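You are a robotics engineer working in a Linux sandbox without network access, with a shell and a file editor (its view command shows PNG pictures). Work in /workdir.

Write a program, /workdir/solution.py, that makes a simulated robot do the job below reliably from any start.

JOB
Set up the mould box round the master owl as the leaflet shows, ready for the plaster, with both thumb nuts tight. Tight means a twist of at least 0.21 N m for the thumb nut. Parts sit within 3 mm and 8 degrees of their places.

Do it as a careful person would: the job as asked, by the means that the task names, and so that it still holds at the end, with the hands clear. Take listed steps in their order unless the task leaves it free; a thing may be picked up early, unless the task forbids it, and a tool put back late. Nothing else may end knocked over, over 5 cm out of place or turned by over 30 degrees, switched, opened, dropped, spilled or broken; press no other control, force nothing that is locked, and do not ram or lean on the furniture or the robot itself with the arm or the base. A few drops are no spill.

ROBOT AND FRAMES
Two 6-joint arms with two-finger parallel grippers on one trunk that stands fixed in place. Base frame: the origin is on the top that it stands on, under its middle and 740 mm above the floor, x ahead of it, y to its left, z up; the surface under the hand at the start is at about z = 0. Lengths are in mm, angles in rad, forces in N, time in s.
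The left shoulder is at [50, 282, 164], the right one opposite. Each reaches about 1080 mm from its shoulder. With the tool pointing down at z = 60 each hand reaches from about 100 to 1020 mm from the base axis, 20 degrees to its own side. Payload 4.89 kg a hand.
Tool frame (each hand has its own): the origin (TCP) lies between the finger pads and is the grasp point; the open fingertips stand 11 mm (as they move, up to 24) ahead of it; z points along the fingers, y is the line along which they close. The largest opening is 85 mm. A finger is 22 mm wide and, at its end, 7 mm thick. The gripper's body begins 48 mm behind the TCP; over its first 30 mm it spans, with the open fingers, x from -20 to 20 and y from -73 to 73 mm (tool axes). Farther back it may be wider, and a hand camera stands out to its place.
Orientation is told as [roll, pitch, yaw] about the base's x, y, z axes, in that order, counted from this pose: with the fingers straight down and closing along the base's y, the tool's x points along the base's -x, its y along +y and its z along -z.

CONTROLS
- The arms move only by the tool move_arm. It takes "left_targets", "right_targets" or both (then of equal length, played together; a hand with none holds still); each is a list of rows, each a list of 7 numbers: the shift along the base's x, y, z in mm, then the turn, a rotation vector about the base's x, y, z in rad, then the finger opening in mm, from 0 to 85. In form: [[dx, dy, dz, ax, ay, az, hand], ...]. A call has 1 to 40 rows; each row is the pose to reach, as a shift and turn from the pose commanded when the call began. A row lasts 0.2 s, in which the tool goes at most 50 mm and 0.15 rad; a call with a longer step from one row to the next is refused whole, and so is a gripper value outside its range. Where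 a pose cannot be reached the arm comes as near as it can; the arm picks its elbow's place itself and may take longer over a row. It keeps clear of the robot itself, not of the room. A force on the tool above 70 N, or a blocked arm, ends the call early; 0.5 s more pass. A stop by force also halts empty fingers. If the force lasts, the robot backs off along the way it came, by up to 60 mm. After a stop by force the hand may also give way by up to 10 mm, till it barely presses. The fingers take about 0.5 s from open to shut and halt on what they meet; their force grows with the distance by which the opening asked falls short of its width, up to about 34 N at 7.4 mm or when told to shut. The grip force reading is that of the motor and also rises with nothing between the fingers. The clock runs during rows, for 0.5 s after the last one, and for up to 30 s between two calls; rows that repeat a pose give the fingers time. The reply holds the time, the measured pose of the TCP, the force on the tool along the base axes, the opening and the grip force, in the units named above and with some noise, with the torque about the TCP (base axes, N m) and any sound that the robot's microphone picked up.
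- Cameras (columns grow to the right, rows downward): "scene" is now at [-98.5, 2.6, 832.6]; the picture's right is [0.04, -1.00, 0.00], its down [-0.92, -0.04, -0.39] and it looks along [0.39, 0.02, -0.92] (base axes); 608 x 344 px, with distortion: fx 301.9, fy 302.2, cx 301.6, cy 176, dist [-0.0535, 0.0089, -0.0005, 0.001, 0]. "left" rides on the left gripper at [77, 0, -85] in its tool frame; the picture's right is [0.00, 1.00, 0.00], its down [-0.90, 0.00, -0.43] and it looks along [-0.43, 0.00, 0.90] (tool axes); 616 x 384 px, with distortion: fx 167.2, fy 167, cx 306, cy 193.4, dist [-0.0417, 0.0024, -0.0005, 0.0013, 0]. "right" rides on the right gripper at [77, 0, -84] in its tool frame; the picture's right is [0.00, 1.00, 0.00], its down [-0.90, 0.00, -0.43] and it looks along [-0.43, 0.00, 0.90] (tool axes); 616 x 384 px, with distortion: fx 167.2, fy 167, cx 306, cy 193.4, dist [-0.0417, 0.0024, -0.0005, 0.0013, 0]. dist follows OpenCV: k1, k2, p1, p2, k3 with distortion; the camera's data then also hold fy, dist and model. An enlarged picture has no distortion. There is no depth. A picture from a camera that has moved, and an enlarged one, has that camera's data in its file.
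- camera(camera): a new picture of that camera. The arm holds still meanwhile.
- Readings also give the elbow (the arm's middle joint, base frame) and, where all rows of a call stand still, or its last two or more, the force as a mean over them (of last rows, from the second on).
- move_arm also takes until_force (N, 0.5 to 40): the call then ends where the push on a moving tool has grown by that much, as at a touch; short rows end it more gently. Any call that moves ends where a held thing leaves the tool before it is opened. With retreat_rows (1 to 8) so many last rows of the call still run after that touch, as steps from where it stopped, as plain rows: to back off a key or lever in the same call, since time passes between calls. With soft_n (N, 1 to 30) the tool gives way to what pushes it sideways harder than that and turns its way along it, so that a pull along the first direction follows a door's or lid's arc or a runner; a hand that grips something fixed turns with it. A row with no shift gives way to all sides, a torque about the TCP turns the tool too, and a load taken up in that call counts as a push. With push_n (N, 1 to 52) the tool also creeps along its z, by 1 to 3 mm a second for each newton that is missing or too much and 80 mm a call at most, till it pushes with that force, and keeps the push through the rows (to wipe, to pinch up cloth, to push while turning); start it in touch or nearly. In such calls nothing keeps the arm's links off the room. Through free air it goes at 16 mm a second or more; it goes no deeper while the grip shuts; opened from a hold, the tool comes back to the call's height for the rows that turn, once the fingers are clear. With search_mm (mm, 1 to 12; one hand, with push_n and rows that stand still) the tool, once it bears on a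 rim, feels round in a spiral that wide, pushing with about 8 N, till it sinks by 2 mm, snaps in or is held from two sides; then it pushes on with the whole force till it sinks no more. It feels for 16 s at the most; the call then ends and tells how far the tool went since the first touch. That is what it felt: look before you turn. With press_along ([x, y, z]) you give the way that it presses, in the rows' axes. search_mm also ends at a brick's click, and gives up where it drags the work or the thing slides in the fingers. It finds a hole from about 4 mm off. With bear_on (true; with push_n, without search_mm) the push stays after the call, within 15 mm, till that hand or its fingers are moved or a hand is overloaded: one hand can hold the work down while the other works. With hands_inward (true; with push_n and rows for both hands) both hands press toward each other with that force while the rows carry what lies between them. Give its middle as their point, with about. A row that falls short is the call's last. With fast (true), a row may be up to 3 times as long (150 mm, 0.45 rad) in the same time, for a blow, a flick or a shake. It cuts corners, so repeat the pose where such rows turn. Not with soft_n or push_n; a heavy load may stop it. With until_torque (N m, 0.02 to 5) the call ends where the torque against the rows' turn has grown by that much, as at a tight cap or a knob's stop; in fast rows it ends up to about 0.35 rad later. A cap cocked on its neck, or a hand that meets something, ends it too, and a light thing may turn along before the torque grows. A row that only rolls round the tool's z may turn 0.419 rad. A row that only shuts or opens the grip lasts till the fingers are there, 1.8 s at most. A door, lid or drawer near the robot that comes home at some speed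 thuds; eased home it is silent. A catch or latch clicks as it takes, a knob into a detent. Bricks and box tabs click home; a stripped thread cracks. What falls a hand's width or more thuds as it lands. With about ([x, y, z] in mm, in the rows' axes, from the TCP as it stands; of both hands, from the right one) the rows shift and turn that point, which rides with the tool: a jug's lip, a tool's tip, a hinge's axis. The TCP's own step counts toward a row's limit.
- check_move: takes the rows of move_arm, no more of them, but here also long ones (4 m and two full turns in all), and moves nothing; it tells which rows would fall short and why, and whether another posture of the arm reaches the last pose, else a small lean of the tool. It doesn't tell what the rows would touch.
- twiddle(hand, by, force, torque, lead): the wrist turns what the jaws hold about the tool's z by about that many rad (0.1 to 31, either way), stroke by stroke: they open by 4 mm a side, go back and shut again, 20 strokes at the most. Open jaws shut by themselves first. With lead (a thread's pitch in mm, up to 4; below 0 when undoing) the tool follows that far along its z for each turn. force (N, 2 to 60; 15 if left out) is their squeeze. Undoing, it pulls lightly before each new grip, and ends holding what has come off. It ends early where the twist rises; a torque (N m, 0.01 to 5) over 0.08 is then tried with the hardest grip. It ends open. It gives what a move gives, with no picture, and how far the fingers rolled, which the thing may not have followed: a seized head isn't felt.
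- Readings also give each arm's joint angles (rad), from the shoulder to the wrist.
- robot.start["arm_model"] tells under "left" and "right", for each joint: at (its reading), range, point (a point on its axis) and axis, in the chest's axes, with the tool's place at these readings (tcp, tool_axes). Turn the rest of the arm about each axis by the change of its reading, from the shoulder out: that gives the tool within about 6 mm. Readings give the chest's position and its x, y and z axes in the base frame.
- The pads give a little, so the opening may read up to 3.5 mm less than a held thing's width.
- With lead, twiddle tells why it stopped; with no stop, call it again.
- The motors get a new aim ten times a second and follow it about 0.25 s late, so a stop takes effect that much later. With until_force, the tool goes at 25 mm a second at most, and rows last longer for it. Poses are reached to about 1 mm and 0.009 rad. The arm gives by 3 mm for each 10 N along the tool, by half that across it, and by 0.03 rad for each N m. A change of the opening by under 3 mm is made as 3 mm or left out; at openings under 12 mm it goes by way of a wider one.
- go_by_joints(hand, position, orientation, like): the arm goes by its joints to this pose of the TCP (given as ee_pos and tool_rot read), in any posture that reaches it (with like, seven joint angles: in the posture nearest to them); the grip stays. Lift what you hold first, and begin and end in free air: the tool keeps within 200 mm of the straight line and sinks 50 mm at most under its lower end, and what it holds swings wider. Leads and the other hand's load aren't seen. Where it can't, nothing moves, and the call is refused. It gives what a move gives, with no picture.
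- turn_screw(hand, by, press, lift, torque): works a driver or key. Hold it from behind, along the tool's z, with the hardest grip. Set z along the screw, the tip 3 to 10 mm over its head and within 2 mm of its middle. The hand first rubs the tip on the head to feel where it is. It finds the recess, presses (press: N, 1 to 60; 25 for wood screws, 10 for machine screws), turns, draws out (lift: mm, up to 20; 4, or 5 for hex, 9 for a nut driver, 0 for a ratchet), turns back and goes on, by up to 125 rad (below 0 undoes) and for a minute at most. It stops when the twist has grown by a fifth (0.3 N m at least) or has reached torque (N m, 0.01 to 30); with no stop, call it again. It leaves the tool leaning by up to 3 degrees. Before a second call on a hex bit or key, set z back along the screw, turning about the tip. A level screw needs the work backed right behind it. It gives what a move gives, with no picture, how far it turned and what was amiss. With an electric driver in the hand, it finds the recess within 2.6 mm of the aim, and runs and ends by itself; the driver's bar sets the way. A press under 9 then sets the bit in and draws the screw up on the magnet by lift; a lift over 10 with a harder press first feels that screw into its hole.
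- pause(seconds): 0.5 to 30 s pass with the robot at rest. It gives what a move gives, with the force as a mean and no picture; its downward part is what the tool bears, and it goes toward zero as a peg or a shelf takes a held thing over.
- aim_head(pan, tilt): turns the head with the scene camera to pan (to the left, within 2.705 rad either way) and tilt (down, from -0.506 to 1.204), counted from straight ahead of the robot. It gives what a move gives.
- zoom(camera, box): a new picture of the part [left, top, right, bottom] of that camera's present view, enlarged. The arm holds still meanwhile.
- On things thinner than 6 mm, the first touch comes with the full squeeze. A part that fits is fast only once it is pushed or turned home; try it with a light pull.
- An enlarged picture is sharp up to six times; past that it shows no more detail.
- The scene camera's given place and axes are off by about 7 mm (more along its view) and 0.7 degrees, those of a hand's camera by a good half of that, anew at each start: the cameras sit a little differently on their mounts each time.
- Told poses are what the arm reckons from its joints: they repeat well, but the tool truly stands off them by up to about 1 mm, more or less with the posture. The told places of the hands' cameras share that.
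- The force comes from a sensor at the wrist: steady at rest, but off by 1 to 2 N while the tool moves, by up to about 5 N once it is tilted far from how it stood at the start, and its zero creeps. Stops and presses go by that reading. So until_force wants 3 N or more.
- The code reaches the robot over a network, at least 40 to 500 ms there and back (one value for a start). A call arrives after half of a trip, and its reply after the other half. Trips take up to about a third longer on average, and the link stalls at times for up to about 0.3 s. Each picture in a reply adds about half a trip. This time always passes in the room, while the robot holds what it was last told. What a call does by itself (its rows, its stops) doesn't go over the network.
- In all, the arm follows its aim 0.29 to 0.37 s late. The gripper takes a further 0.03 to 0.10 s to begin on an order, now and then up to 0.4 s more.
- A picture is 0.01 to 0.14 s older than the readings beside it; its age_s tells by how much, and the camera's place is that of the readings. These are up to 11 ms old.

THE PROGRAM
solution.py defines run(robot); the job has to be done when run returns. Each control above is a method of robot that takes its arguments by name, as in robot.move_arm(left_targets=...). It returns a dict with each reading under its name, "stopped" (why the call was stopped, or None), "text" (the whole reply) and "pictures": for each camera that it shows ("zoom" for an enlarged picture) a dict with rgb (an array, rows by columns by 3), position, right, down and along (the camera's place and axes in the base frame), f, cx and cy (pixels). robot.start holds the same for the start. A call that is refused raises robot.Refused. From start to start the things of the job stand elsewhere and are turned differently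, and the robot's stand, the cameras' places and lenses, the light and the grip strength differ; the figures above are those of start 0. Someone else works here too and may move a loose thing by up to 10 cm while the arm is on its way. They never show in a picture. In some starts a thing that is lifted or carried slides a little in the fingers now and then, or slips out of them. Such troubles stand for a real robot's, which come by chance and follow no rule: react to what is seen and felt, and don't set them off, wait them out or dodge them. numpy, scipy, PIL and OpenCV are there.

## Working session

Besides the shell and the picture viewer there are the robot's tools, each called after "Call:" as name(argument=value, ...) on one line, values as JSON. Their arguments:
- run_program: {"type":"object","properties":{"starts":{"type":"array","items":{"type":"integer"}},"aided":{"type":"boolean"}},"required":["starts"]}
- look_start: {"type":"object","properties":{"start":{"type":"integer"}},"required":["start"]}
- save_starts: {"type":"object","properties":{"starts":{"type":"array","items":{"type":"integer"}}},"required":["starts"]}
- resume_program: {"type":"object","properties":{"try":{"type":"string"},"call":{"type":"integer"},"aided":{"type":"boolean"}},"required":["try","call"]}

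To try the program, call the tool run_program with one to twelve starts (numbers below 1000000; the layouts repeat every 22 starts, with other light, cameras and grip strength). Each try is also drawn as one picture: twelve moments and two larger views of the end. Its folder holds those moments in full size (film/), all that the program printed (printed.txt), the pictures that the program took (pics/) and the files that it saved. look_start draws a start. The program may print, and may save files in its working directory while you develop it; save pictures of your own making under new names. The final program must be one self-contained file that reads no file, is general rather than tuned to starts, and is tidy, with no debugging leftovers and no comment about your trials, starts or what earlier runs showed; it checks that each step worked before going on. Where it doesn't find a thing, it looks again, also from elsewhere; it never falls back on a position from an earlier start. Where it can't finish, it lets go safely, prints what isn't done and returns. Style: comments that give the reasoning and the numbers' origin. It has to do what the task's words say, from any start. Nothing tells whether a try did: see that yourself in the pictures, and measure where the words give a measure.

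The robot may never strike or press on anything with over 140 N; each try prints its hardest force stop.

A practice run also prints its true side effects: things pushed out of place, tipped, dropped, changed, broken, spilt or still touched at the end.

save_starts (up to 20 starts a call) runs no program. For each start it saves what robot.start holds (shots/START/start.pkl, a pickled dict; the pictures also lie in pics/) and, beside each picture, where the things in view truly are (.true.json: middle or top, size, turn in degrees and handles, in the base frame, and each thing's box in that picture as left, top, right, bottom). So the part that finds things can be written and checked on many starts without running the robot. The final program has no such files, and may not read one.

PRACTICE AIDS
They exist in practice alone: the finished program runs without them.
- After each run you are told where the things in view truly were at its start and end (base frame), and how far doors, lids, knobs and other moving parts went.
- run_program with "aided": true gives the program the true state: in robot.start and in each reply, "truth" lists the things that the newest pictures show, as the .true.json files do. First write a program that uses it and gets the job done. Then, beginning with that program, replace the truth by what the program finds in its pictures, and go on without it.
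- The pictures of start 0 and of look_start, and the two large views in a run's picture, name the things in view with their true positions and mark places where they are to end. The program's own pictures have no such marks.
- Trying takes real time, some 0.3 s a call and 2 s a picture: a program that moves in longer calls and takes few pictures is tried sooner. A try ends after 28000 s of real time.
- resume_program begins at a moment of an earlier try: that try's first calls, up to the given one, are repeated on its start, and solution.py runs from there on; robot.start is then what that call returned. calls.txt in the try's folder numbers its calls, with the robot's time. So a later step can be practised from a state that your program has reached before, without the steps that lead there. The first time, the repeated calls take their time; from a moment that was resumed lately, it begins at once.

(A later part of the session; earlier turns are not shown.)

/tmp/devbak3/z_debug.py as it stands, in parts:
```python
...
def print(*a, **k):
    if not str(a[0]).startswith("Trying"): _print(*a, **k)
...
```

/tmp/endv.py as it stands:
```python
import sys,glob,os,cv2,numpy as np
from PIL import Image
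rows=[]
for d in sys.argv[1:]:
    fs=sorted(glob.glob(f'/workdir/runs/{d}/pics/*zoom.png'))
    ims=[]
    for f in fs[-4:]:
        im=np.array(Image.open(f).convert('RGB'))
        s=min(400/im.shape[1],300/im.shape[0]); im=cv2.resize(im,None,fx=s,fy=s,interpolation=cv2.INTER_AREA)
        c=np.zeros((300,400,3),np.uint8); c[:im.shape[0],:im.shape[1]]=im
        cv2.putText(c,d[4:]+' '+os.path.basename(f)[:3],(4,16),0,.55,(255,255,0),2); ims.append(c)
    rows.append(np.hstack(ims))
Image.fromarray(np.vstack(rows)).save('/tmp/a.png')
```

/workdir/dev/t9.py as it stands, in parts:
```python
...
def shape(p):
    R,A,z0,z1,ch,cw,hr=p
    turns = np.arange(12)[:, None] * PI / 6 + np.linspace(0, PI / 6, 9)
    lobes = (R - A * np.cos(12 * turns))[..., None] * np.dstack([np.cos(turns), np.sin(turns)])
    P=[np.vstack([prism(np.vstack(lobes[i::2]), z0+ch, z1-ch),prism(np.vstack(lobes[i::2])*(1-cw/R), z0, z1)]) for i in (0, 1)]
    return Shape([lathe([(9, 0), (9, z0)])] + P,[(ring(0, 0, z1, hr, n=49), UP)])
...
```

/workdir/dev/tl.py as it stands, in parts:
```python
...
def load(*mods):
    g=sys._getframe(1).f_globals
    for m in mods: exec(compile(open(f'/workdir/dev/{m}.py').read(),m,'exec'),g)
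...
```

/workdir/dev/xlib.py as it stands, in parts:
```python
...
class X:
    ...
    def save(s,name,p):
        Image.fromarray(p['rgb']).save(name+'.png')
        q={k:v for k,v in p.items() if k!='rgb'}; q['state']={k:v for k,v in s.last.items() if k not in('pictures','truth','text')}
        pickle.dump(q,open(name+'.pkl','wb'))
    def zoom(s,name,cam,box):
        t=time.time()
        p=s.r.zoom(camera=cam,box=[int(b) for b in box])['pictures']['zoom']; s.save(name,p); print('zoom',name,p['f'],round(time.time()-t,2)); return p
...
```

View /tmp/a.png

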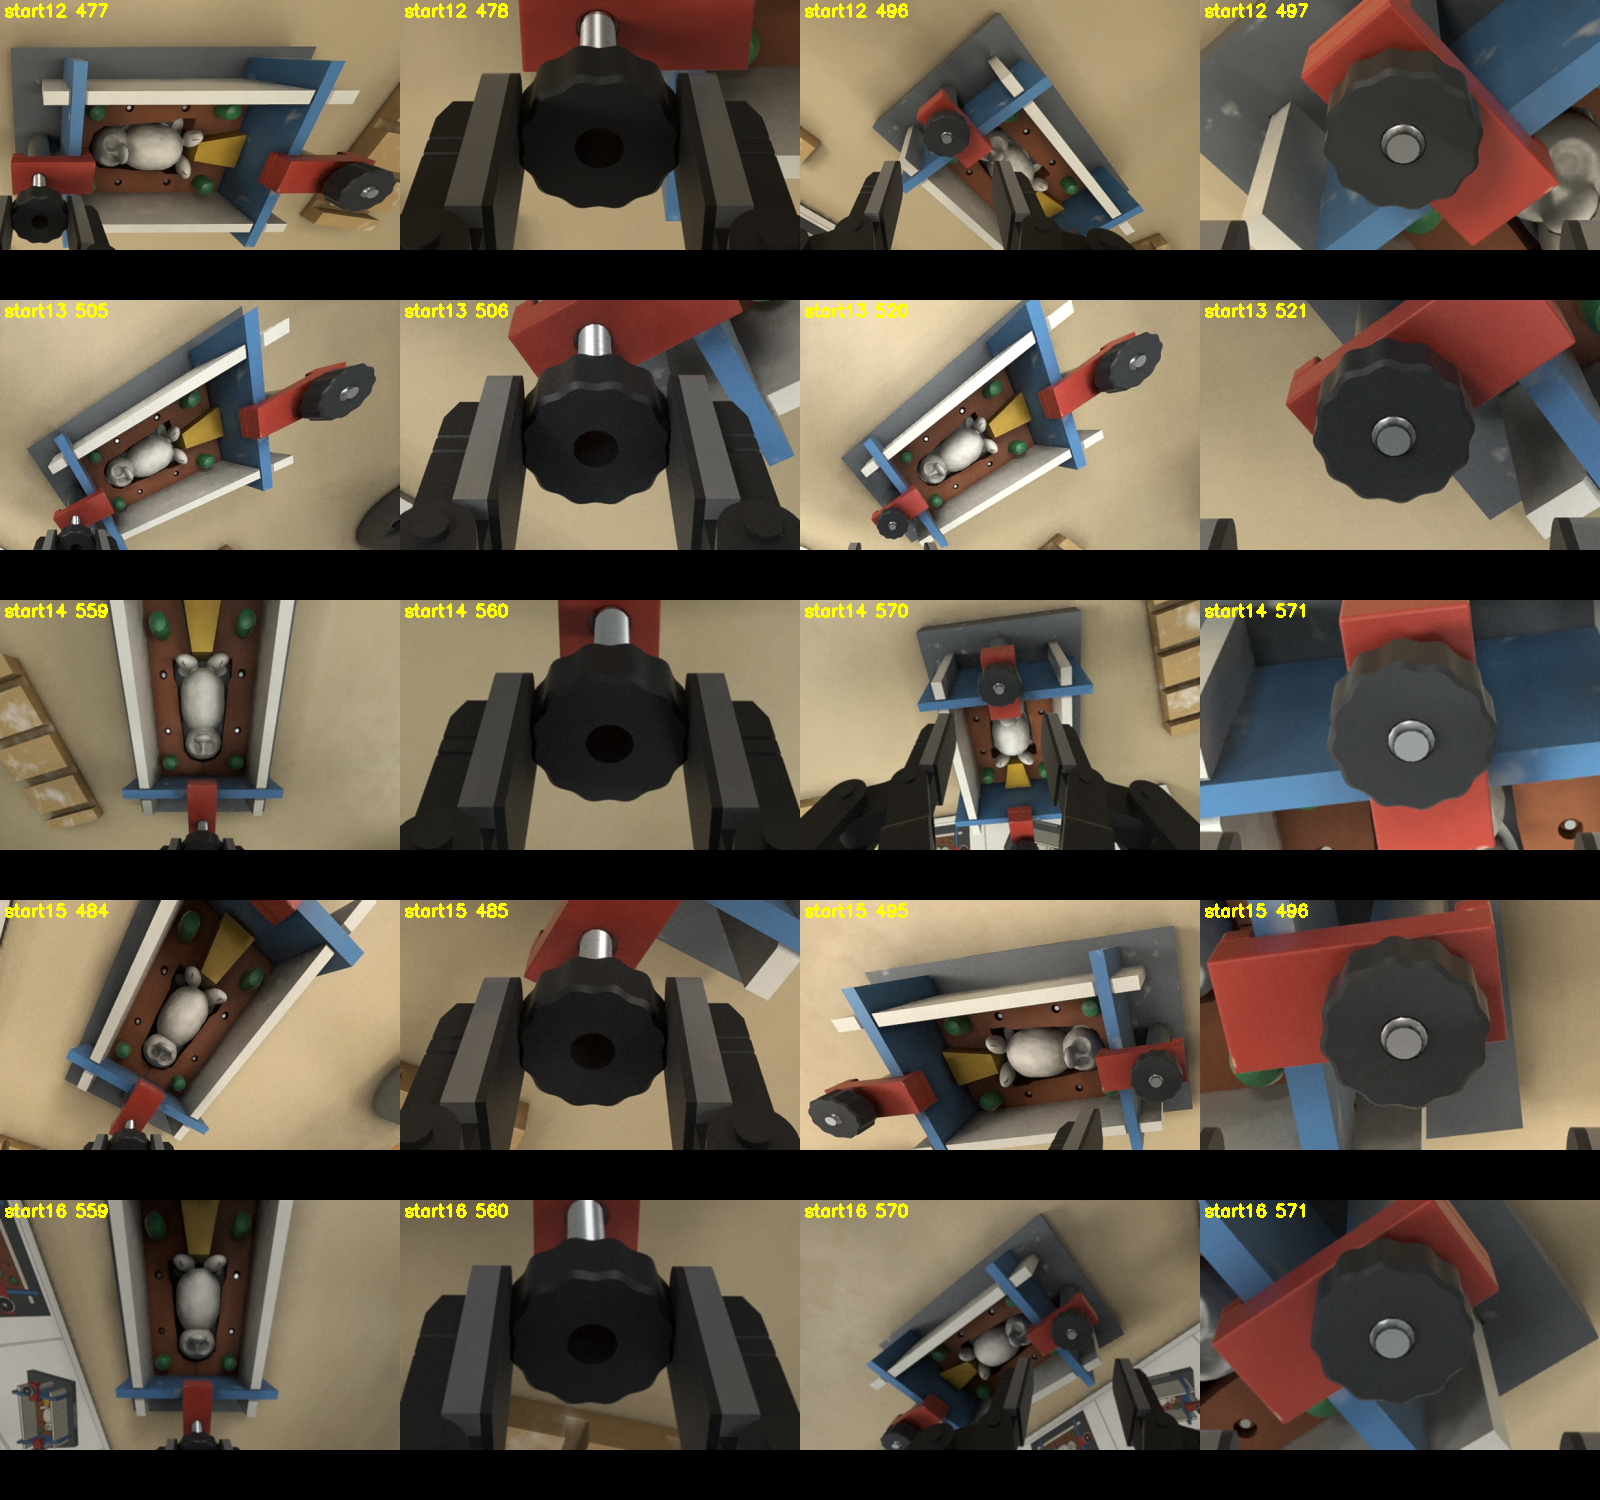

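View /tmp/b.png

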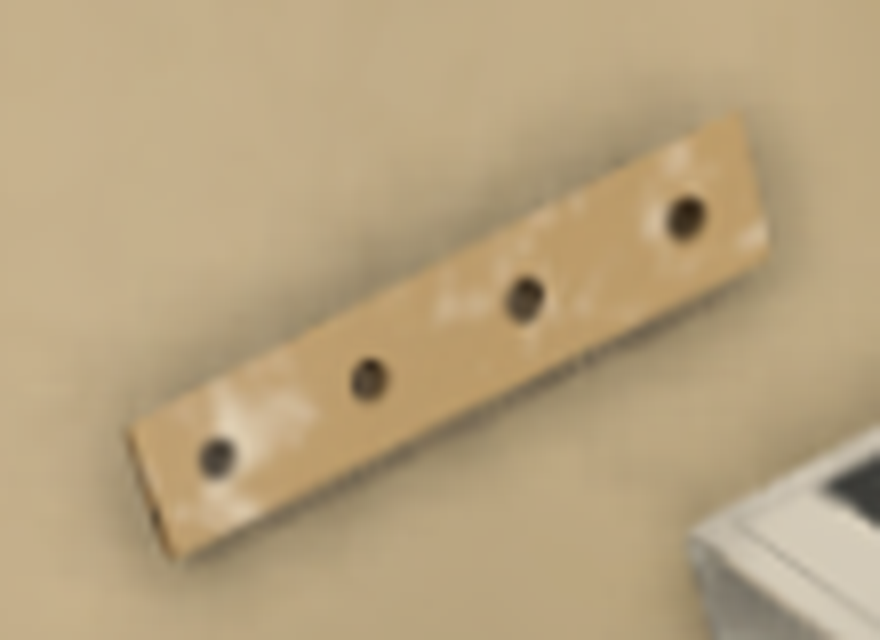

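Call:
run_program(starts=[17,18,19,20,21])

```text
start 17: the program ran to its end; ended at 914 s after 483 calls; force stops 0; side effects: none; picture: runs/052_start17/film.png
truly, at the start (base frame, mm): mould base middle [199.0, 62.0, 57.0], turned 10.0 degrees; long mould board middle [382.0, 292.0, 41.0], turned -88.0 degrees; short mould board middle [290.0, 288.0, 37.0], turned -88.0 degrees; long mould board middle [428.0, 293.0, 41.0], turned -88.0 degrees; short mould board middle [336.0, 290.0, 37.0], turned -88.0 degrees; clay bed half middle [261.0, -113.0, 8.0], turned 30.0 degrees; clay bed half middle [347.0, -343.0, 8.0], turned -169.0 degrees; master owl middle [41.0, -137.0, 19.0], turned 69.0 degrees; pouring plug middle [375.0, -144.0, 13.0], turned 87.0 degrees; register stud middle [130.0, -209.0, 12.0], turned 105.0 degrees; register stud middle [385.0, -92.0, 12.0], turned -147.0 degrees; register stud middle [128.0, -248.0, 12.0], turned -142.0 degrees; register stud middle [437.0, 120.0, 12.0], turned -17.0 degrees; clamp claw middle [235.0, -309.0, 9.0], turned 64.0 degrees; clamp claw middle [559.0, -242.0, 9.0], turned 10.0 degrees; thumb nut middle [569.0, 381.0, 9.0], turned 104.0 degrees
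truly, at the end (base frame, mm): mould base middle [199.0, 62.0, 57.0], turned 11.0 degrees; long mould board middle [208.0, 13.0, 49.0], turned -169.0 degrees; short mould board middle [126.0, 49.0, 53.0], turned 100.0 degrees; long mould board middle [190.0, 112.0, 49.0], turned -169.0 degrees; short mould board middle [271.0, 76.0, 53.0], turned -79.0 degrees; clay bed half middle [203.0, 40.0, 30.0], turned 10.0 degrees; clay bed half middle [195.0, 84.0, 30.0], turned 10.0 degrees; master owl middle [188.0, 61.0, 41.0], turned 9.0 degrees; pouring plug middle [249.0, 72.0, 35.0], turned 11.0 degrees; register stud middle [140.0, 84.0, 40.0], turned 91.0 degrees; register stud middle [242.0, 103.0, 40.0], turned -108.0 degrees; register stud middle [254.0, 38.0, 40.0], turned -64.0 degrees; clamp claw middle [287.0, 80.0, 87.0], turned 10.0 degrees; clamp claw middle [112.0, 46.0, 87.0], turned -170.0 degrees; thumb nut middle [103.0, 44.0, 104.0], turned -45.0 degrees; thumb nut middle [295.0, 80.0, 104.0], turned 50.0 degrees
Trying again: the fingers closed to 0.0 mm on the clay half.
Trying again: the thumb nut cannot be made out in the hand.
The mould box is set up, with both thumb nuts tight.

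start 18: the program ran to its end; ended at 983 s after 489 calls; force stops 0; side effects: none; picture: runs/052_start18/film.png
truly, at the start (base frame, mm): mould base middle [264.0, -20.0, 57.0], turned -93.0 degrees; long mould board middle [344.0, 255.0, 41.0], turned -110.0 degrees; short mould board middle [257.0, 287.0, 37.0], turned -110.0 degrees; long mould board middle [387.0, 239.0, 41.0], turned -110.0 degrees; short mould board middle [301.0, 271.0, 37.0], turned -110.0 degrees; clay bed half middle [110.0, 130.0, 8.0], turned 118.0 degrees; clay bed half middle [-8.0, -247.0, 8.0], turned 175.0 degrees; master owl middle [400.0, -401.0, 19.0], turned -159.0 degrees; pouring plug middle [320.0, -219.0, 13.0], turned 117.0 degrees; register stud middle [332.0, -292.0, 12.0], turned 44.0 degrees; register stud middle [292.0, -381.0, 12.0], turned 90.0 degrees; clamp claw middle [189.0, -437.0, 9.0], turned 155.0 degrees; clamp claw middle [138.0, -273.0, 9.0], turned 77.0 degrees; thumb nut middle [393.0, 2.0, 9.0], turned -141.0 degrees; mould leaflet middle [570.0, 27.0, 133.0], turned -90.0 degrees; stud block middle [392.0, -245.0, 8.0], turned -90.0 degrees
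truly, at the end (base frame, mm): mould base middle [263.0, -21.0, 57.0], turned -93.0 degrees; long mould board middle [213.0, -18.0, 49.0], turned -93.0 degrees; short mould board middle [267.0, 54.0, 53.0], turned 177.0 degrees; long mould board middle [313.0, -24.0, 49.0], turned -93.0 degrees; short mould board middle [258.0, -95.0, 53.0], turned 177.0 degrees; clay bed half middle [240.0, -19.0, 30.0], turned -93.0 degrees; clay bed half middle [286.0, -22.0, 30.0], turned -93.0 degrees; master owl middle [264.0, -9.0, 41.0], turned -94.0 degrees; pouring plug middle [260.0, -70.0, 35.0], turned -94.0 degrees; register stud middle [233.0, 36.0, 40.0], turned 46.0 degrees; register stud middle [299.0, 31.0, 40.0], turned -144.0 degrees; register stud middle [227.0, -69.0, 40.0], turned 114.0 degrees; clamp claw middle [269.0, 68.0, 87.0], turned 87.0 degrees; clamp claw middle [258.0, -110.0, 87.0], turned -93.0 degrees; thumb nut middle [257.0, -118.0, 104.0], turned -147.0 degrees; thumb nut middle [269.0, 77.0, 104.0], turned 34.0 degrees
Trying again: the fingers closed to 0.0 mm on the clay half.
The mould box is set up, with both thumb nuts tight.

start 19: the program ran to its end; ended at 993 s after 468 calls; force stops 0; side effects: none; picture: runs/052_start19/film.png
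truly, at the start (base frame, mm): mould base middle [392.0, -54.0, 57.0], turned -81.0 degrees; long mould board middle [271.0, 241.0, 41.0], turned -77.0 degrees; short mould board middle [181.0, 221.0, 37.0], turned -77.0 degrees; long mould board middle [316.0, 251.0, 41.0], turned -77.0 degrees; short mould board middle [226.0, 231.0, 37.0], turned -77.0 degrees; clay bed half middle [257.0, -308.0, 8.0], turned -75.0 degrees; clay bed half middle [184.0, -131.0, 8.0], turned 81.0 degrees; master owl middle [540.0, -370.0, 19.0], turned 82.0 degrees; pouring plug middle [455.0, -421.0, 13.0], turned 109.0 degrees; register stud middle [208.0, -3.0, 12.0], turned -145.0 degrees; register stud middle [386.0, -272.0, 12.0], turned 98.0 degrees; clamp claw middle [381.0, -358.0, 9.0], turned -89.0 degrees; clamp claw middle [69.0, -247.0, 9.0], turned -136.0 degrees; thumb nut middle [256.0, 39.0, 9.0], turned -96.0 degrees; thumb nut middle [229.0, 110.0, 9.0], turned 69.0 degrees; mould leaflet middle [620.0, -61.0, 133.0], turned -87.0 degrees
truly, at the end (base frame, mm): mould base middle [391.0, -54.0, 57.0], turned -81.0 degrees; long mould board middle [342.0, -61.0, 49.0], turned -81.0 degrees; short mould board middle [380.0, 19.0, 53.0], turned -171.0 degrees; long mould board middle [441.0, -46.0, 49.0], turned -81.0 degrees; short mould board middle [403.0, -127.0, 53.0], turned 9.0 degrees; clay bed half middle [369.0, -57.0, 30.0], turned -82.0 degrees; clay bed half middle [414.0, -50.0, 30.0], turned -81.0 degrees; master owl middle [390.0, -41.0, 41.0], turned -82.0 degrees; pouring plug middle [399.0, -103.0, 35.0], turned -81.0 degrees; register stud middle [416.0, 5.0, 40.0], turned 115.0 degrees; register stud middle [432.0, -98.0, 40.0],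 turned 142.0 degrees; clamp claw middle [404.0, -141.0, 87.0], turned -82.0 degrees; clamp claw middle [379.0, 34.0, 87.0], turned 98.0 degrees; thumb nut middle [406.0, -150.0, 104.0], turned -103.0 degrees; thumb nut middle [377.0, 43.0, 104.0], turned 47.0 degrees; stud block middle [442.0, -295.0, 8.0], turned -90.0 degrees
The mould box is set up, with both thumb nuts tight.

start 20: the program ran to its end; ended at 1083 s after 477 calls; force stops 0; side effects: none; picture: runs/052_start20/film.png
truly, at the start (base frame, mm): mould base middle [382.0, 67.0, 57.0], turned 90.0 degrees; long mould board middle [327.0, 335.0, 41.0], turned -95.0 degrees; short mould board middle [236.0, 343.0, 37.0], turned -95.0 degrees; long mould board middle [373.0, 331.0, 41.0], turned -95.0 degrees; short mould board middle [281.0, 339.0, 37.0], turned -95.0 degrees; clay bed half middle [160.0, -127.0, 8.0], turned -98.0 degrees; clay bed half middle [69.0, -145.0, 8.0], turned -108.0 degrees; master owl middle [256.0, -206.0, 19.0], turned -53.0 degrees; pouring plug middle [135.0, 37.0, 13.0], turned -88.0 degrees; register stud middle [498.0, -223.0, 12.0], turned 93.0 degrees; register stud middle [374.0, -366.0, 12.0], turned 60.0 degrees; clamp claw middle [169.0, -308.0, 9.0], turned -157.0 degrees; clamp claw middle [366.0, -272.0, 9.0], turned 175.0 degrees; thumb nut middle [151.0, 163.0, 9.0], turned 108.0 degrees; thumb nut middle [427.0, 443.0, 9.0], turned -125.0 degrees; mould leaflet middle [625.0, 119.0, 133.0], turned -93.0 degrees
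truly, at the end (base frame, mm): mould base middle [381.0, 67.0, 57.0], turned 90.0 degrees; long mould board middle [431.0, 68.0, 49.0], turned -90.0 degrees; short mould board middle [381.0, -7.0, 53.0], turned -180.0 degrees; long mould board middle [331.0, 67.0, 49.0], turned -90.0 degrees; short mould board middle [381.0, 142.0, 53.0], turned -180.0 degrees; clay bed half middle [404.0, 67.0, 30.0], turned 90.0 degrees; clay bed half middle [359.0, 68.0, 30.0], turned 90.0 degrees; master owl middle [381.0, 56.0, 41.0], turned 89.0 degrees; pouring plug middle [382.0, 118.0, 35.0], turned 90.0 degrees; register stud middle [414.0, 117.0, 40.0], turned 94.0 degrees; clamp claw middle [382.0, 156.0, 87.0], turned 90.0 degrees; clamp claw middle [381.0, -22.0, 87.0], turned -90.0 degrees; thumb nut middle [381.0, 165.0, 104.0], turned 128.0 degrees; thumb nut middle [381.0, -31.0, 104.0], turned 158.0 degrees; mould leaflet middle [625.0, 119.0, 133.0], turned -93.0 degrees; board rack middle [304.0, 337.0, 9.0], turned -95.0 degrees
The mould box is set up, with both thumb nuts tight.

start 21: the program ran to its end; ended at 1050 s after 508 calls; force stops 0; side effects: none; picture: runs/052_start21/film.png
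truly, at the start (base frame, mm): mould base middle [353.0, 40.0, 57.0], turned -90.0 degrees; long mould board middle [346.0, 344.0, 41.0], turned -60.0 degrees; short mould board middle [266.0, 299.0, 37.0], turned -60.0 degrees; long mould board middle [386.0, 367.0, 41.0], turned -60.0 degrees; short mould board middle [306.0, 321.0, 37.0], turned -60.0 degrees; clay bed half middle [210.0, -202.0, 8.0], turned -103.0 degrees; clay bed half middle [289.0, -211.0, 8.0], turned -92.0 degrees; master owl middle [38.0, -95.0, 19.0], turned 177.0 degrees; pouring plug middle [205.0, 17.0, 13.0], turned 3.0 degrees; register stud middle [456.0, 249.0, 12.0], turned -14.0 degrees; register stud middle [383.0, -327.0, 12.0], turned -19.0 degrees; register stud middle [116.0, -213.0, 12.0], turned 16.0 degrees; clamp claw middle [213.0, -64.0, 9.0], turned -152.0 degrees; clamp claw middle [553.0, -245.0, 9.0], turned -97.0 degrees; thumb nut middle [218.0, 147.0, 9.0], turned 26.0 degrees; mould leaflet middle [606.0, 50.0, 133.0], turned -90.0 degrees
truly, at the end (base frame, mm): mould base middle [352.0, 40.0, 57.0], turned -90.0 degrees; long mould board middle [302.0, 40.0, 49.0], turned -90.0 degrees; short mould board middle [352.0, 114.0, 53.0], turned 0.0 degrees; long mould board middle [402.0, 41.0, 49.0], turned -90.0 degrees; short mould board middle [353.0, -33.0, 53.0], turned -180.0 degrees; clay bed half middle [330.0, 40.0, 30.0], turned -90.0 degrees; clay bed half middle [375.0, 40.0, 30.0], turned -90.0 degrees; master owl middle [351.0, 51.0, 41.0], turned -90.0 degrees; pouring plug middle [353.0, -11.0, 35.0], turned -90.0 degrees; register stud middle [320.0, 94.0, 40.0], turned 15.0 degrees; register stud middle [386.0, 94.0, 40.0], turned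 142.0 degrees; clamp claw middle [352.0, 129.0, 87.0], turned 90.0 degrees; clamp claw middle [353.0, -49.0, 87.0], turned -90.0 degrees; thumb nut middle [352.0, 138.0, 104.0], turned 95.0 degrees; thumb nut middle [353.0, -58.0, 104.0], turned 6.0 degrees; board rack middle [326.0, 333.0, 9.0], turned -60.0 degrees
Trying again: the hand did not get down to the clay half.
The mould box is set up, with both thumb nuts tight.
```

```bash
cd /workdir; md5sum solution.py runs/05[12]_*/solution.py | cut -c1-70; python /tmp/endv.py 052_start17 052_start18 052_start19 052_start20 052_start21; for s in 051_start12 051_start13 051_start14 051_start15 051_start16 052_start17 052_start18 052_start19 052_start20 052_start21; do echo $s $(grep -c twiddle runs/$s/calls.txt); done
```

```text
04597f523f377433db69894618925bce  solution.py
04597f523f377433db69894618925bce  runs/051_start12/solution.py
04597f523f377433db69894618925bce  runs/051_start13/solution.py
04597f523f377433db69894618925bce  runs/051_start14/solution.py
04597f523f377433db69894618925bce  runs/051_start15/solution.py
04597f523f377433db69894618925bce  runs/051_start16/solution.py
04597f523f377433db69894618925bce  runs/052_start17/solution.py
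04597f523f377433db69894618925bce  runs/052_start18/solution.py
04597f523f377433db69894618925bce  runs/052_start19/solution.py
04597f523f377433db69894618925bce  runs/052_start20/solution.py
04597f523f377433db69894618925bce  runs/052_start21/solution.py
051_start12 8
051_start13 8
051_start14 8
051_start15 8
051_start16 8
052_start17 8
052_start18 8
052_start19 8
052_start20 8
052_start21 8
```

View /tmp/a.png

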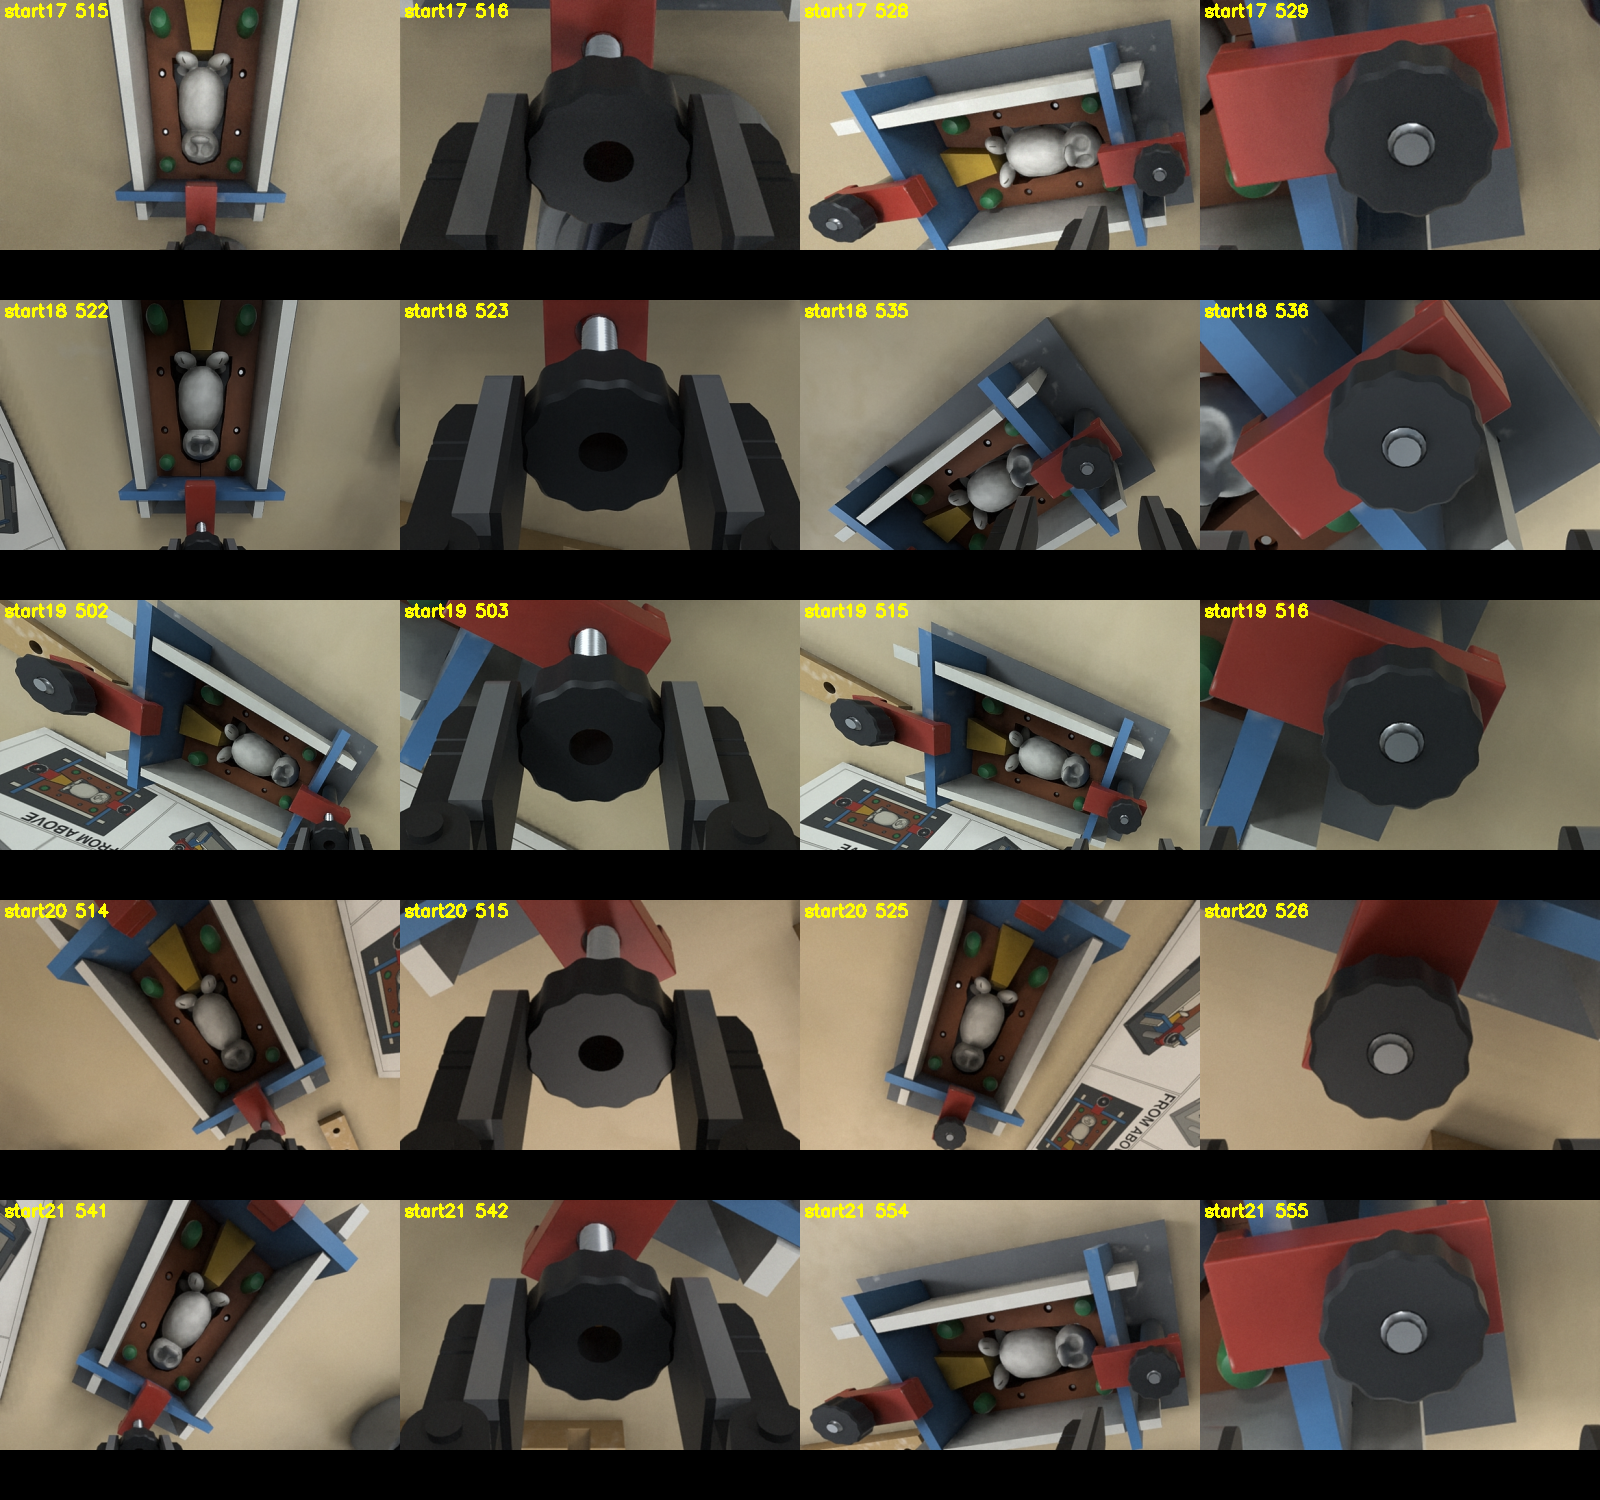

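```bash
cd /workdir; cat > /tmp/meas.py <<'E'
import re,numpy as np,runpy
ends={
12:"mould base 290 -58 57 86;long 340 -61 49 -94;short 285 -132 53 176;long 240 -55 49 -94;short 295 16 53 176;clay 313 -60 30 86;clay 268 -56 30 86;owl 290 -69 41 84;plug 294 -8 35 86;stud 254 -109 40 0;stud 260 -6 40 0;stud 319 -115 40 0;stud 327 -11 40 0;claw 296 31 87 86;claw 284 -147 87 -94;nut 284 -156 104 0",
13:"mould base 282 22 57 161;long 298 69 49 -19;short 352 -3 53 -109;long 265 -26 49 -19;short 212 46 53 -109;clay 289 43 30 160;clay 275 0 30 161;owl 292 18 41 160;plug 234 39 35 160;stud 322 -28 40 0;stud 246 70 40 0;stud 224 7 40 0;stud 344 34 40 0;claw 197 51 87 161;claw 367 -8 87 -19;nut 189 54 104 0",
14:"mould base 357 7 57 -8;long 350 -43 49 172;short 284 17 53 -98;long 364 56 49 -8;short 431 -4 53 -98;clay 354 -16 30 -7;clay 360 29 30 -8;owl 347 8 41 -7;plug 407 0 35 -8;stud 403 -33 40 0;stud 299 -19 40 0;stud 308 46 40 0;claw 446 -6 87 -8;claw 269 19 87 172;nut 260 20 104 0;nut 454 -6 104 0",
15:"mould base 326 80 57 -92;long 276 82 49 -92;short 329 153 53 -3;long 376 77 49 -92;short 323 5 53 178;clay 303 80 30 -93;clay 349 79 30 -92;owl 326 91 41 -95;plug 324 30 35 -93;stud 357 28 40 0;stud 296 135 40 0;stud 362 133 40 0;claw 330 169 87 88;claw 321 -9 87 -93;nut 330 178 104 0;nut 322 -18 104 0",
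16:"mould base 319 42 57 -89;long 269 41 49 -89;short 318 116 53 -179;long 369 43 49 -89;short 321 -32 53 -179;clay 297 41 30 -89;clay 342 43 30 -89;owl 318 52 41 -90;plug 320 -8 35 -89;stud 352 97 40 0;claw 317 131 87 91;claw 321 -47 87 -90;nut 321 -56 104 0;nut 317 140 104 0",
17:"mould base 199 62 57 11;long 208 13 49 -169;short 126 49 53 100;long 190 112 49 -169;short 271 76 53 -79;clay 203 40 30 10;clay 195 84 30 10;owl 188 61 41 9;plug 249 72 35 11;stud 140 84 40 0;stud 242 103 40 0;stud 254 38 40 0;claw 287 80 87 10;claw 112 46 87 -170;nut 103 44 104 0;nut 295 80 104 0",
18:"mould base 263 -21 57 -93;long 213 -18 49 -93;short 267 54 53 177;long 313 -24 49 -93;short 258 -95 53 177;clay 240 -19 30 -93;clay 286 -22 30 -93;owl 264 -9 41 -94;plug 260 -70 35 -94;stud 233 36 40 0;stud 299 31 40 0;stud 227 -69 40 0;claw 269 68 87 87;claw 258 -110 87 -93;nut 257 -118 104 0;nut 269 77 104 0",
19:"mould base 391 -54 57 -81;long 342 -61 49 -81;short 380 19 53 -171;long 441 -46 49 -81;short 403 -127 53 9;clay 369 -57 30 -82;clay 414 -50 30 -81;owl 390 -41 41 -82;plug 399 -103 35 -81;stud 416 5 40 0;stud 432 -98 40 0;claw 404 -141 87 -82;claw 379 34 87 98;nut 406 -150 104 0;nut 377 43 104 0",
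20:"mould base 381 67 57 90;long 431 68 49 -90;short 381 -7 53 -180;long 331 67 49 -90;short 381 142 53 -180;clay 404 67 30 90;clay 359 68 30 90;owl 381 56 41 89;plug 382 118 35 90;stud 414 117 40 0;claw 382 156 87 90;claw 381 -22 87 -90;nut 381 165 104 0;nut 381 -31 104 0",
21:"mould base 352 40 57 -90;long 302 40 49 -90;short 352 114 53 0;long 402 41 49 -90;short 353 -33 53 -180;clay 330 40 30 -90;clay 375 40 30 -90;owl 351 51 41 -90;plug 353 -11 35 -90;stud 320 94 40 0;stud 386 94 40 0;claw 352 129 87 90;claw 353 -49 87 -90;nut 352 138 104 0;nut 353 -58 104 0"}
seats=dict(long=[(0,50),(0,-50)],short=[(74,0),(-74,0)],clay=[(0,22.5),(0,-22.5)],owl=[(-12,0)],plug=[(50,0)],stud=[(50,34),(50,-34),(-54,33),(-54,-33)],claw=[(89,0),(-89,0)],nut=[(98,0),(-98,0)])
for s,t in ends.items():
    it=[x.split() for x in t.split(';')]; bx,by,_,ba=map(float,it[0][2:]); a=np.radians(ba); R=np.array([[np.cos(a),np.sin(a)],[-np.sin(a),np.cos(a)]])
    w=[];an=[]
    for k,x,y,z,d in it[1:]:
        p=R@(float(x)-bx,float(y)-by); w.append((round(min(np.linalg.norm(p-q) for q in seats[k]),1),k))
        if k not in('stud','nut'): an.append((abs((float(d)-ba+45)%90-45),k))
    print(s,'worst mm',max(w),'worst deg',max(an))
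E
python /tmp/meas.py; grep -n -A14 "^SEATS\|^STEPS\|^LEAFLET" solution.py | head -40; head -70 runs/052_start21/calls.txt | tr '\n' ';'; ls runs/052_start21/pics | grep png | head -50 | tr '\n' ' '
```

```text
12 worst mm (np.float64(1.3), 'owl') worst deg (2.0, 'owl')
13 worst mm (np.float64(1.6), 'stud') worst deg (1.0, 'plug')
14 worst mm (np.float64(2.0), 'owl') worst deg (1.0, 'owl')
15 worst mm (np.float64(1.9), 'claw') worst deg (3.0, 'owl')
16 worst mm (np.float64(2.1), 'owl') worst deg (1.0, 'owl')
17 worst mm (np.float64(2.0), 'stud') worst deg (2.0, 'owl')
18 worst mm (np.float64(1.4), 'stud') worst deg (1.0, 'plug')
19 worst mm (np.float64(1.9), 'claw') worst deg (1.0, 'owl')
20 worst mm (np.float64(1.4), 'plug') worst deg (1.0, 'owl')
21 worst mm (np.float64(1.4), 'short') worst deg (0.0, 'short')
894:LEAFLET = Kind("leaflet", leaflet_shape(), "not table", turns=(-2.4, -0.7), in_view=0.7, mark=Shape(
895-    [np.array([(x, y, z) for x in (-210, 210) for y, z in ((0, 3), (114, 190), (5, 3))])], step=9.0))
896-
897-
898-class Thing:
899-    """T is its pose, or None while that is not known; seat is where it belongs on the base.
900-    A board in the rack and a part in its seat ride on that `host`, at the pose `berth`."""
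901-
902-    def __init__(self, kind, seat=None):
903-        self.kind, self.seat = kind, seat
904-        self.T = self.last_place = self.host = self.berth = None
905-
906-    @property
907-    def done(self):
908-        return self.host is not None and self.host.kind is BASE
1 1.3 s aim_head;2 1.5 s camera;3 1.9 s zoom;4 2.3 s zoom;5 2.7 s zoom;6 3.1 s zoom;7 3.4 s zoom;8 3.8 s zoom;9 4.2 s zoom;10 4.5 s zoom;11 4.9 s zoom;12 10.0 s check_move;13 13.2 s move_arm;14 13.5 s check_move;15 18.8 s move_arm;16 19.0 s check_move;17 20.7 s move_arm;18 20.9 s zoom;19 21.8 s check_move;20 27.1 s move_arm;21 27.4 s check_move;22 31.0 s move_arm;23 31.3 s zoom;24 32.0 s check_move;25 35.4 s move_arm;26 35.7 s zoom;27 36.5 s check_move;28 39.9 s move_arm;29 40.2 s zoom;30 40.9 s check_move;31 44.4 s move_arm;32 44.6 s zoom;33 45.3 s zoom;34 45.7 s zoom;35 46.1 s zoom;36 46.4 s zoom;37 46.8 s zoom;38 47.1 s zoom;39 47.5 s zoom;40 47.9 s zoom;41 48.2 s zoom;42 49.7 s check_move;43 52.3 s move_arm;44 52.6 s check_move;45 57.9 s move_arm;46 58.1 s check_move;47 60.2 s move_arm;48 60.4 s zoom;49 61.2 s check_move;50 64.7 s move_arm;51 64.9 s zoom;52 65.7 s check_move;53 69.1 s move_arm;54 69.4 s zoom;55 70.1 s check_move;56 73.6 s move_arm;57 73.8 s zoom;58 74.6 s check_move;59 78.0 s move_arm;60 78.2 s zoom;61 79.0 s zoom;62 79.3 s zoom;63 79.7 s zoom;64 80.1 s zoom;65 80.5 s zoom;66 80.8 s zoom;67 81.2 s zoom;68 81.5 s zoom;69 81.9 s zoom;70 82.7 s check_move;000_left.png 000_right.png 000_scene.png 002_scene.png 003_zoom.png 004_zoom.png 005_zoom.png 006_zoom.png 007_zoom.png 008_zoom.png 009_zoom.png 010_zoom.png 011_zoom.png 020_zoom.png 026_zoom.png 030_zoom.png 033_zoom.png 037_zoom.png 038_zoom.png 039_zoom.png 040_zoom.png 042_zoom.png 043_zoom.png 044_zoom.png 045_zoom.png 046_zoom.png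 047_zoom.png 056_zoom.png 060_zoom.png 063_zoom.png 067_zoom.png 071_zoom.png 072_zoom.png 073_zoom.png 074_zoom.png 075_zoom.png 076_zoom.png 077_zoom.png 078_zoom.png 079_zoom.png 080_zoom.png 084_zoom.png 085_zoom.png 086_zoom.png 087_zoom.png 088_zoom.png 089_zoom.png 090_zoom.png 091_zoom.png 092_zoom.png 
```

View /workdir/runs/052_start21/film.png

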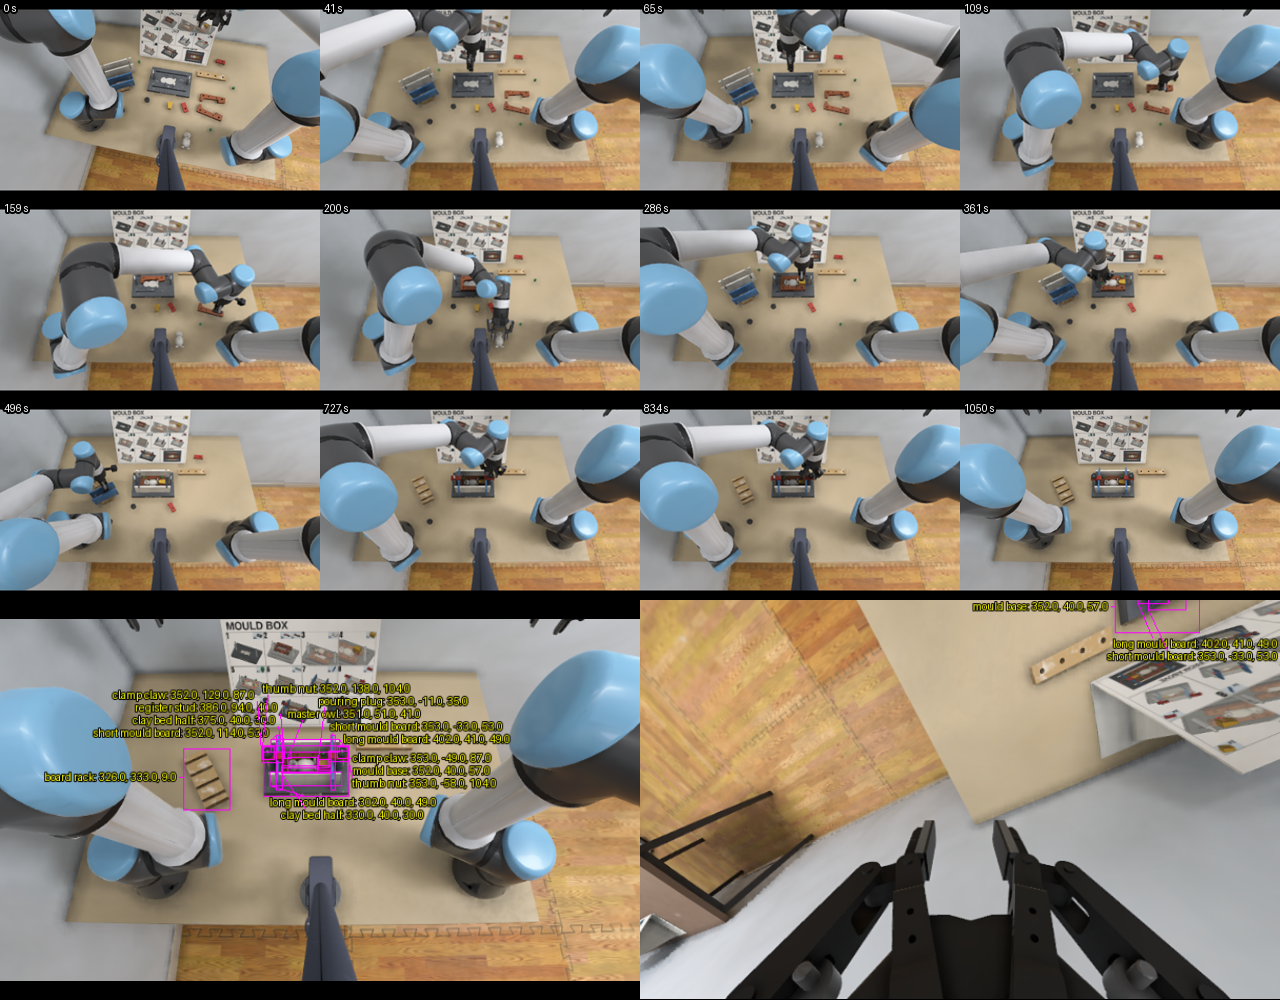

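View /workdir/runs/051_start13/film.png

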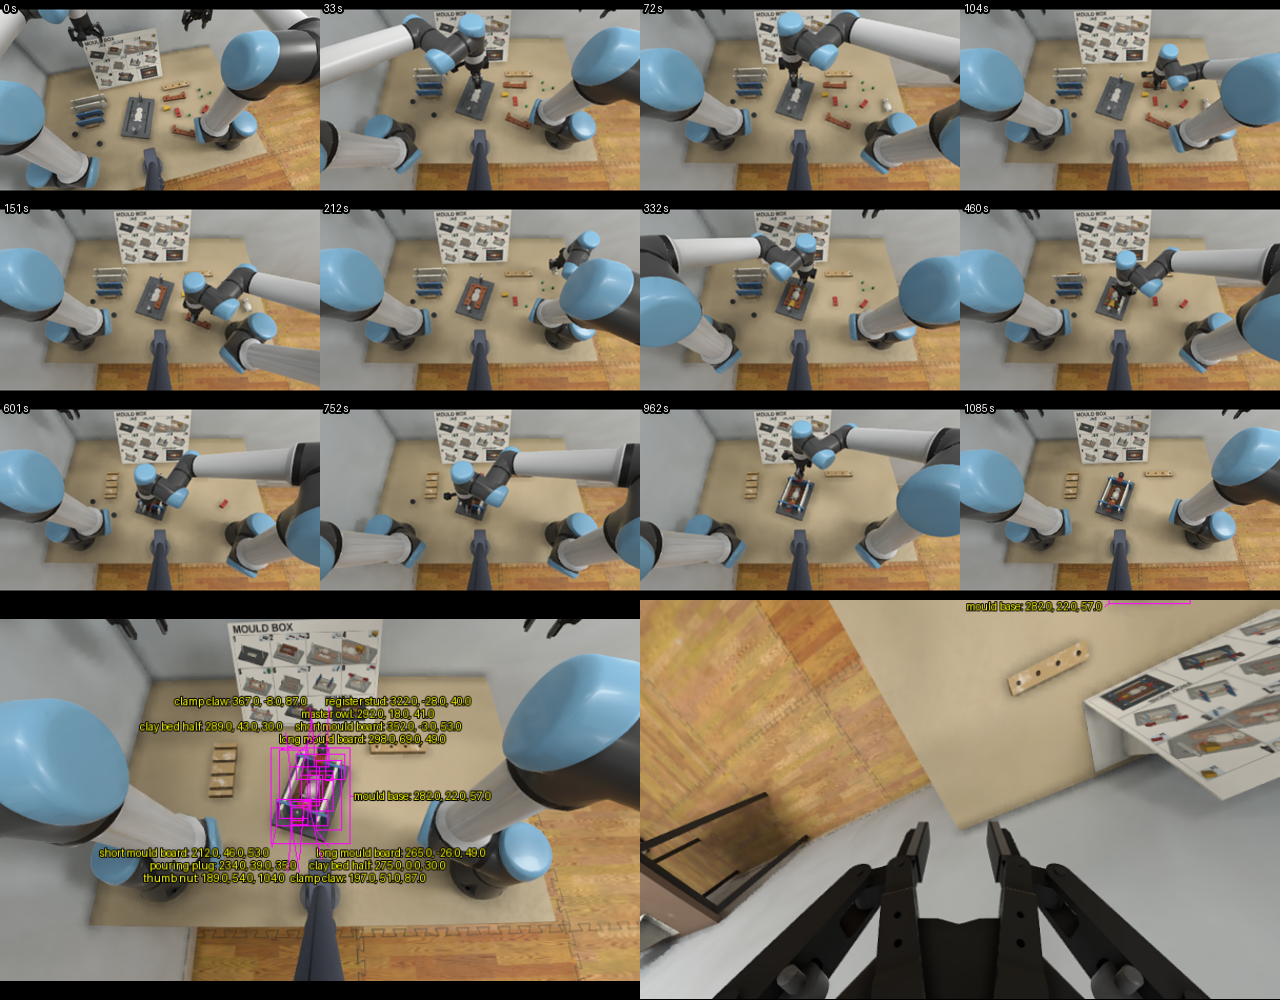

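```bash
cd /workdir; cat > /tmp/cl.py <<'E'
import sys,glob,os,cv2,json,numpy as np
from PIL import Image
rows=[]
for d in sys.argv[1:]:
    fs=sorted(glob.glob(f'/workdir/runs/{d}/pics/*zoom.png'))
    fs=[f for f in fs if 80<int(os.path.basename(f)[:3])<230]
    # hand-camera zooms only
    keep=[]
    for f in fs:
        j=json.load(open(f[:-3]+'json'))
        if j['position'][2]<500: keep.append((f,j))
    ims=[]
    for f,j in keep[:16]:
        im=np.array(Image.open(f).convert('RGB'))
        s=min(220/im.shape[1],150/im.shape[0]); im=cv2.resize(im,None,fx=s,fy=s,interpolation=cv2.INTER_AREA)
        c=np.zeros((150,220,3),np.uint8); c[:im.shape[0],:im.shape[1]]=im
        cv2.putText(c,d[9:]+' '+os.path.basename(f)[:3]+' '+','.join(str(int(v)) for v in j['position']),(2,12),0,.42,(255,255,0),1); ims.append(c)
    ims+= [np.zeros((150,220,3),np.uint8)]*(16-len(ims))
    rows+= [np.hstack(ims[:8]),np.hstack(ims[8:])]
Image.fromarray(np.vstack(rows)).save('/tmp/a.png')
E
python /tmp/cl.py 052_start17 052_start18 052_start21 051_start13
```

```text
(no output)
```

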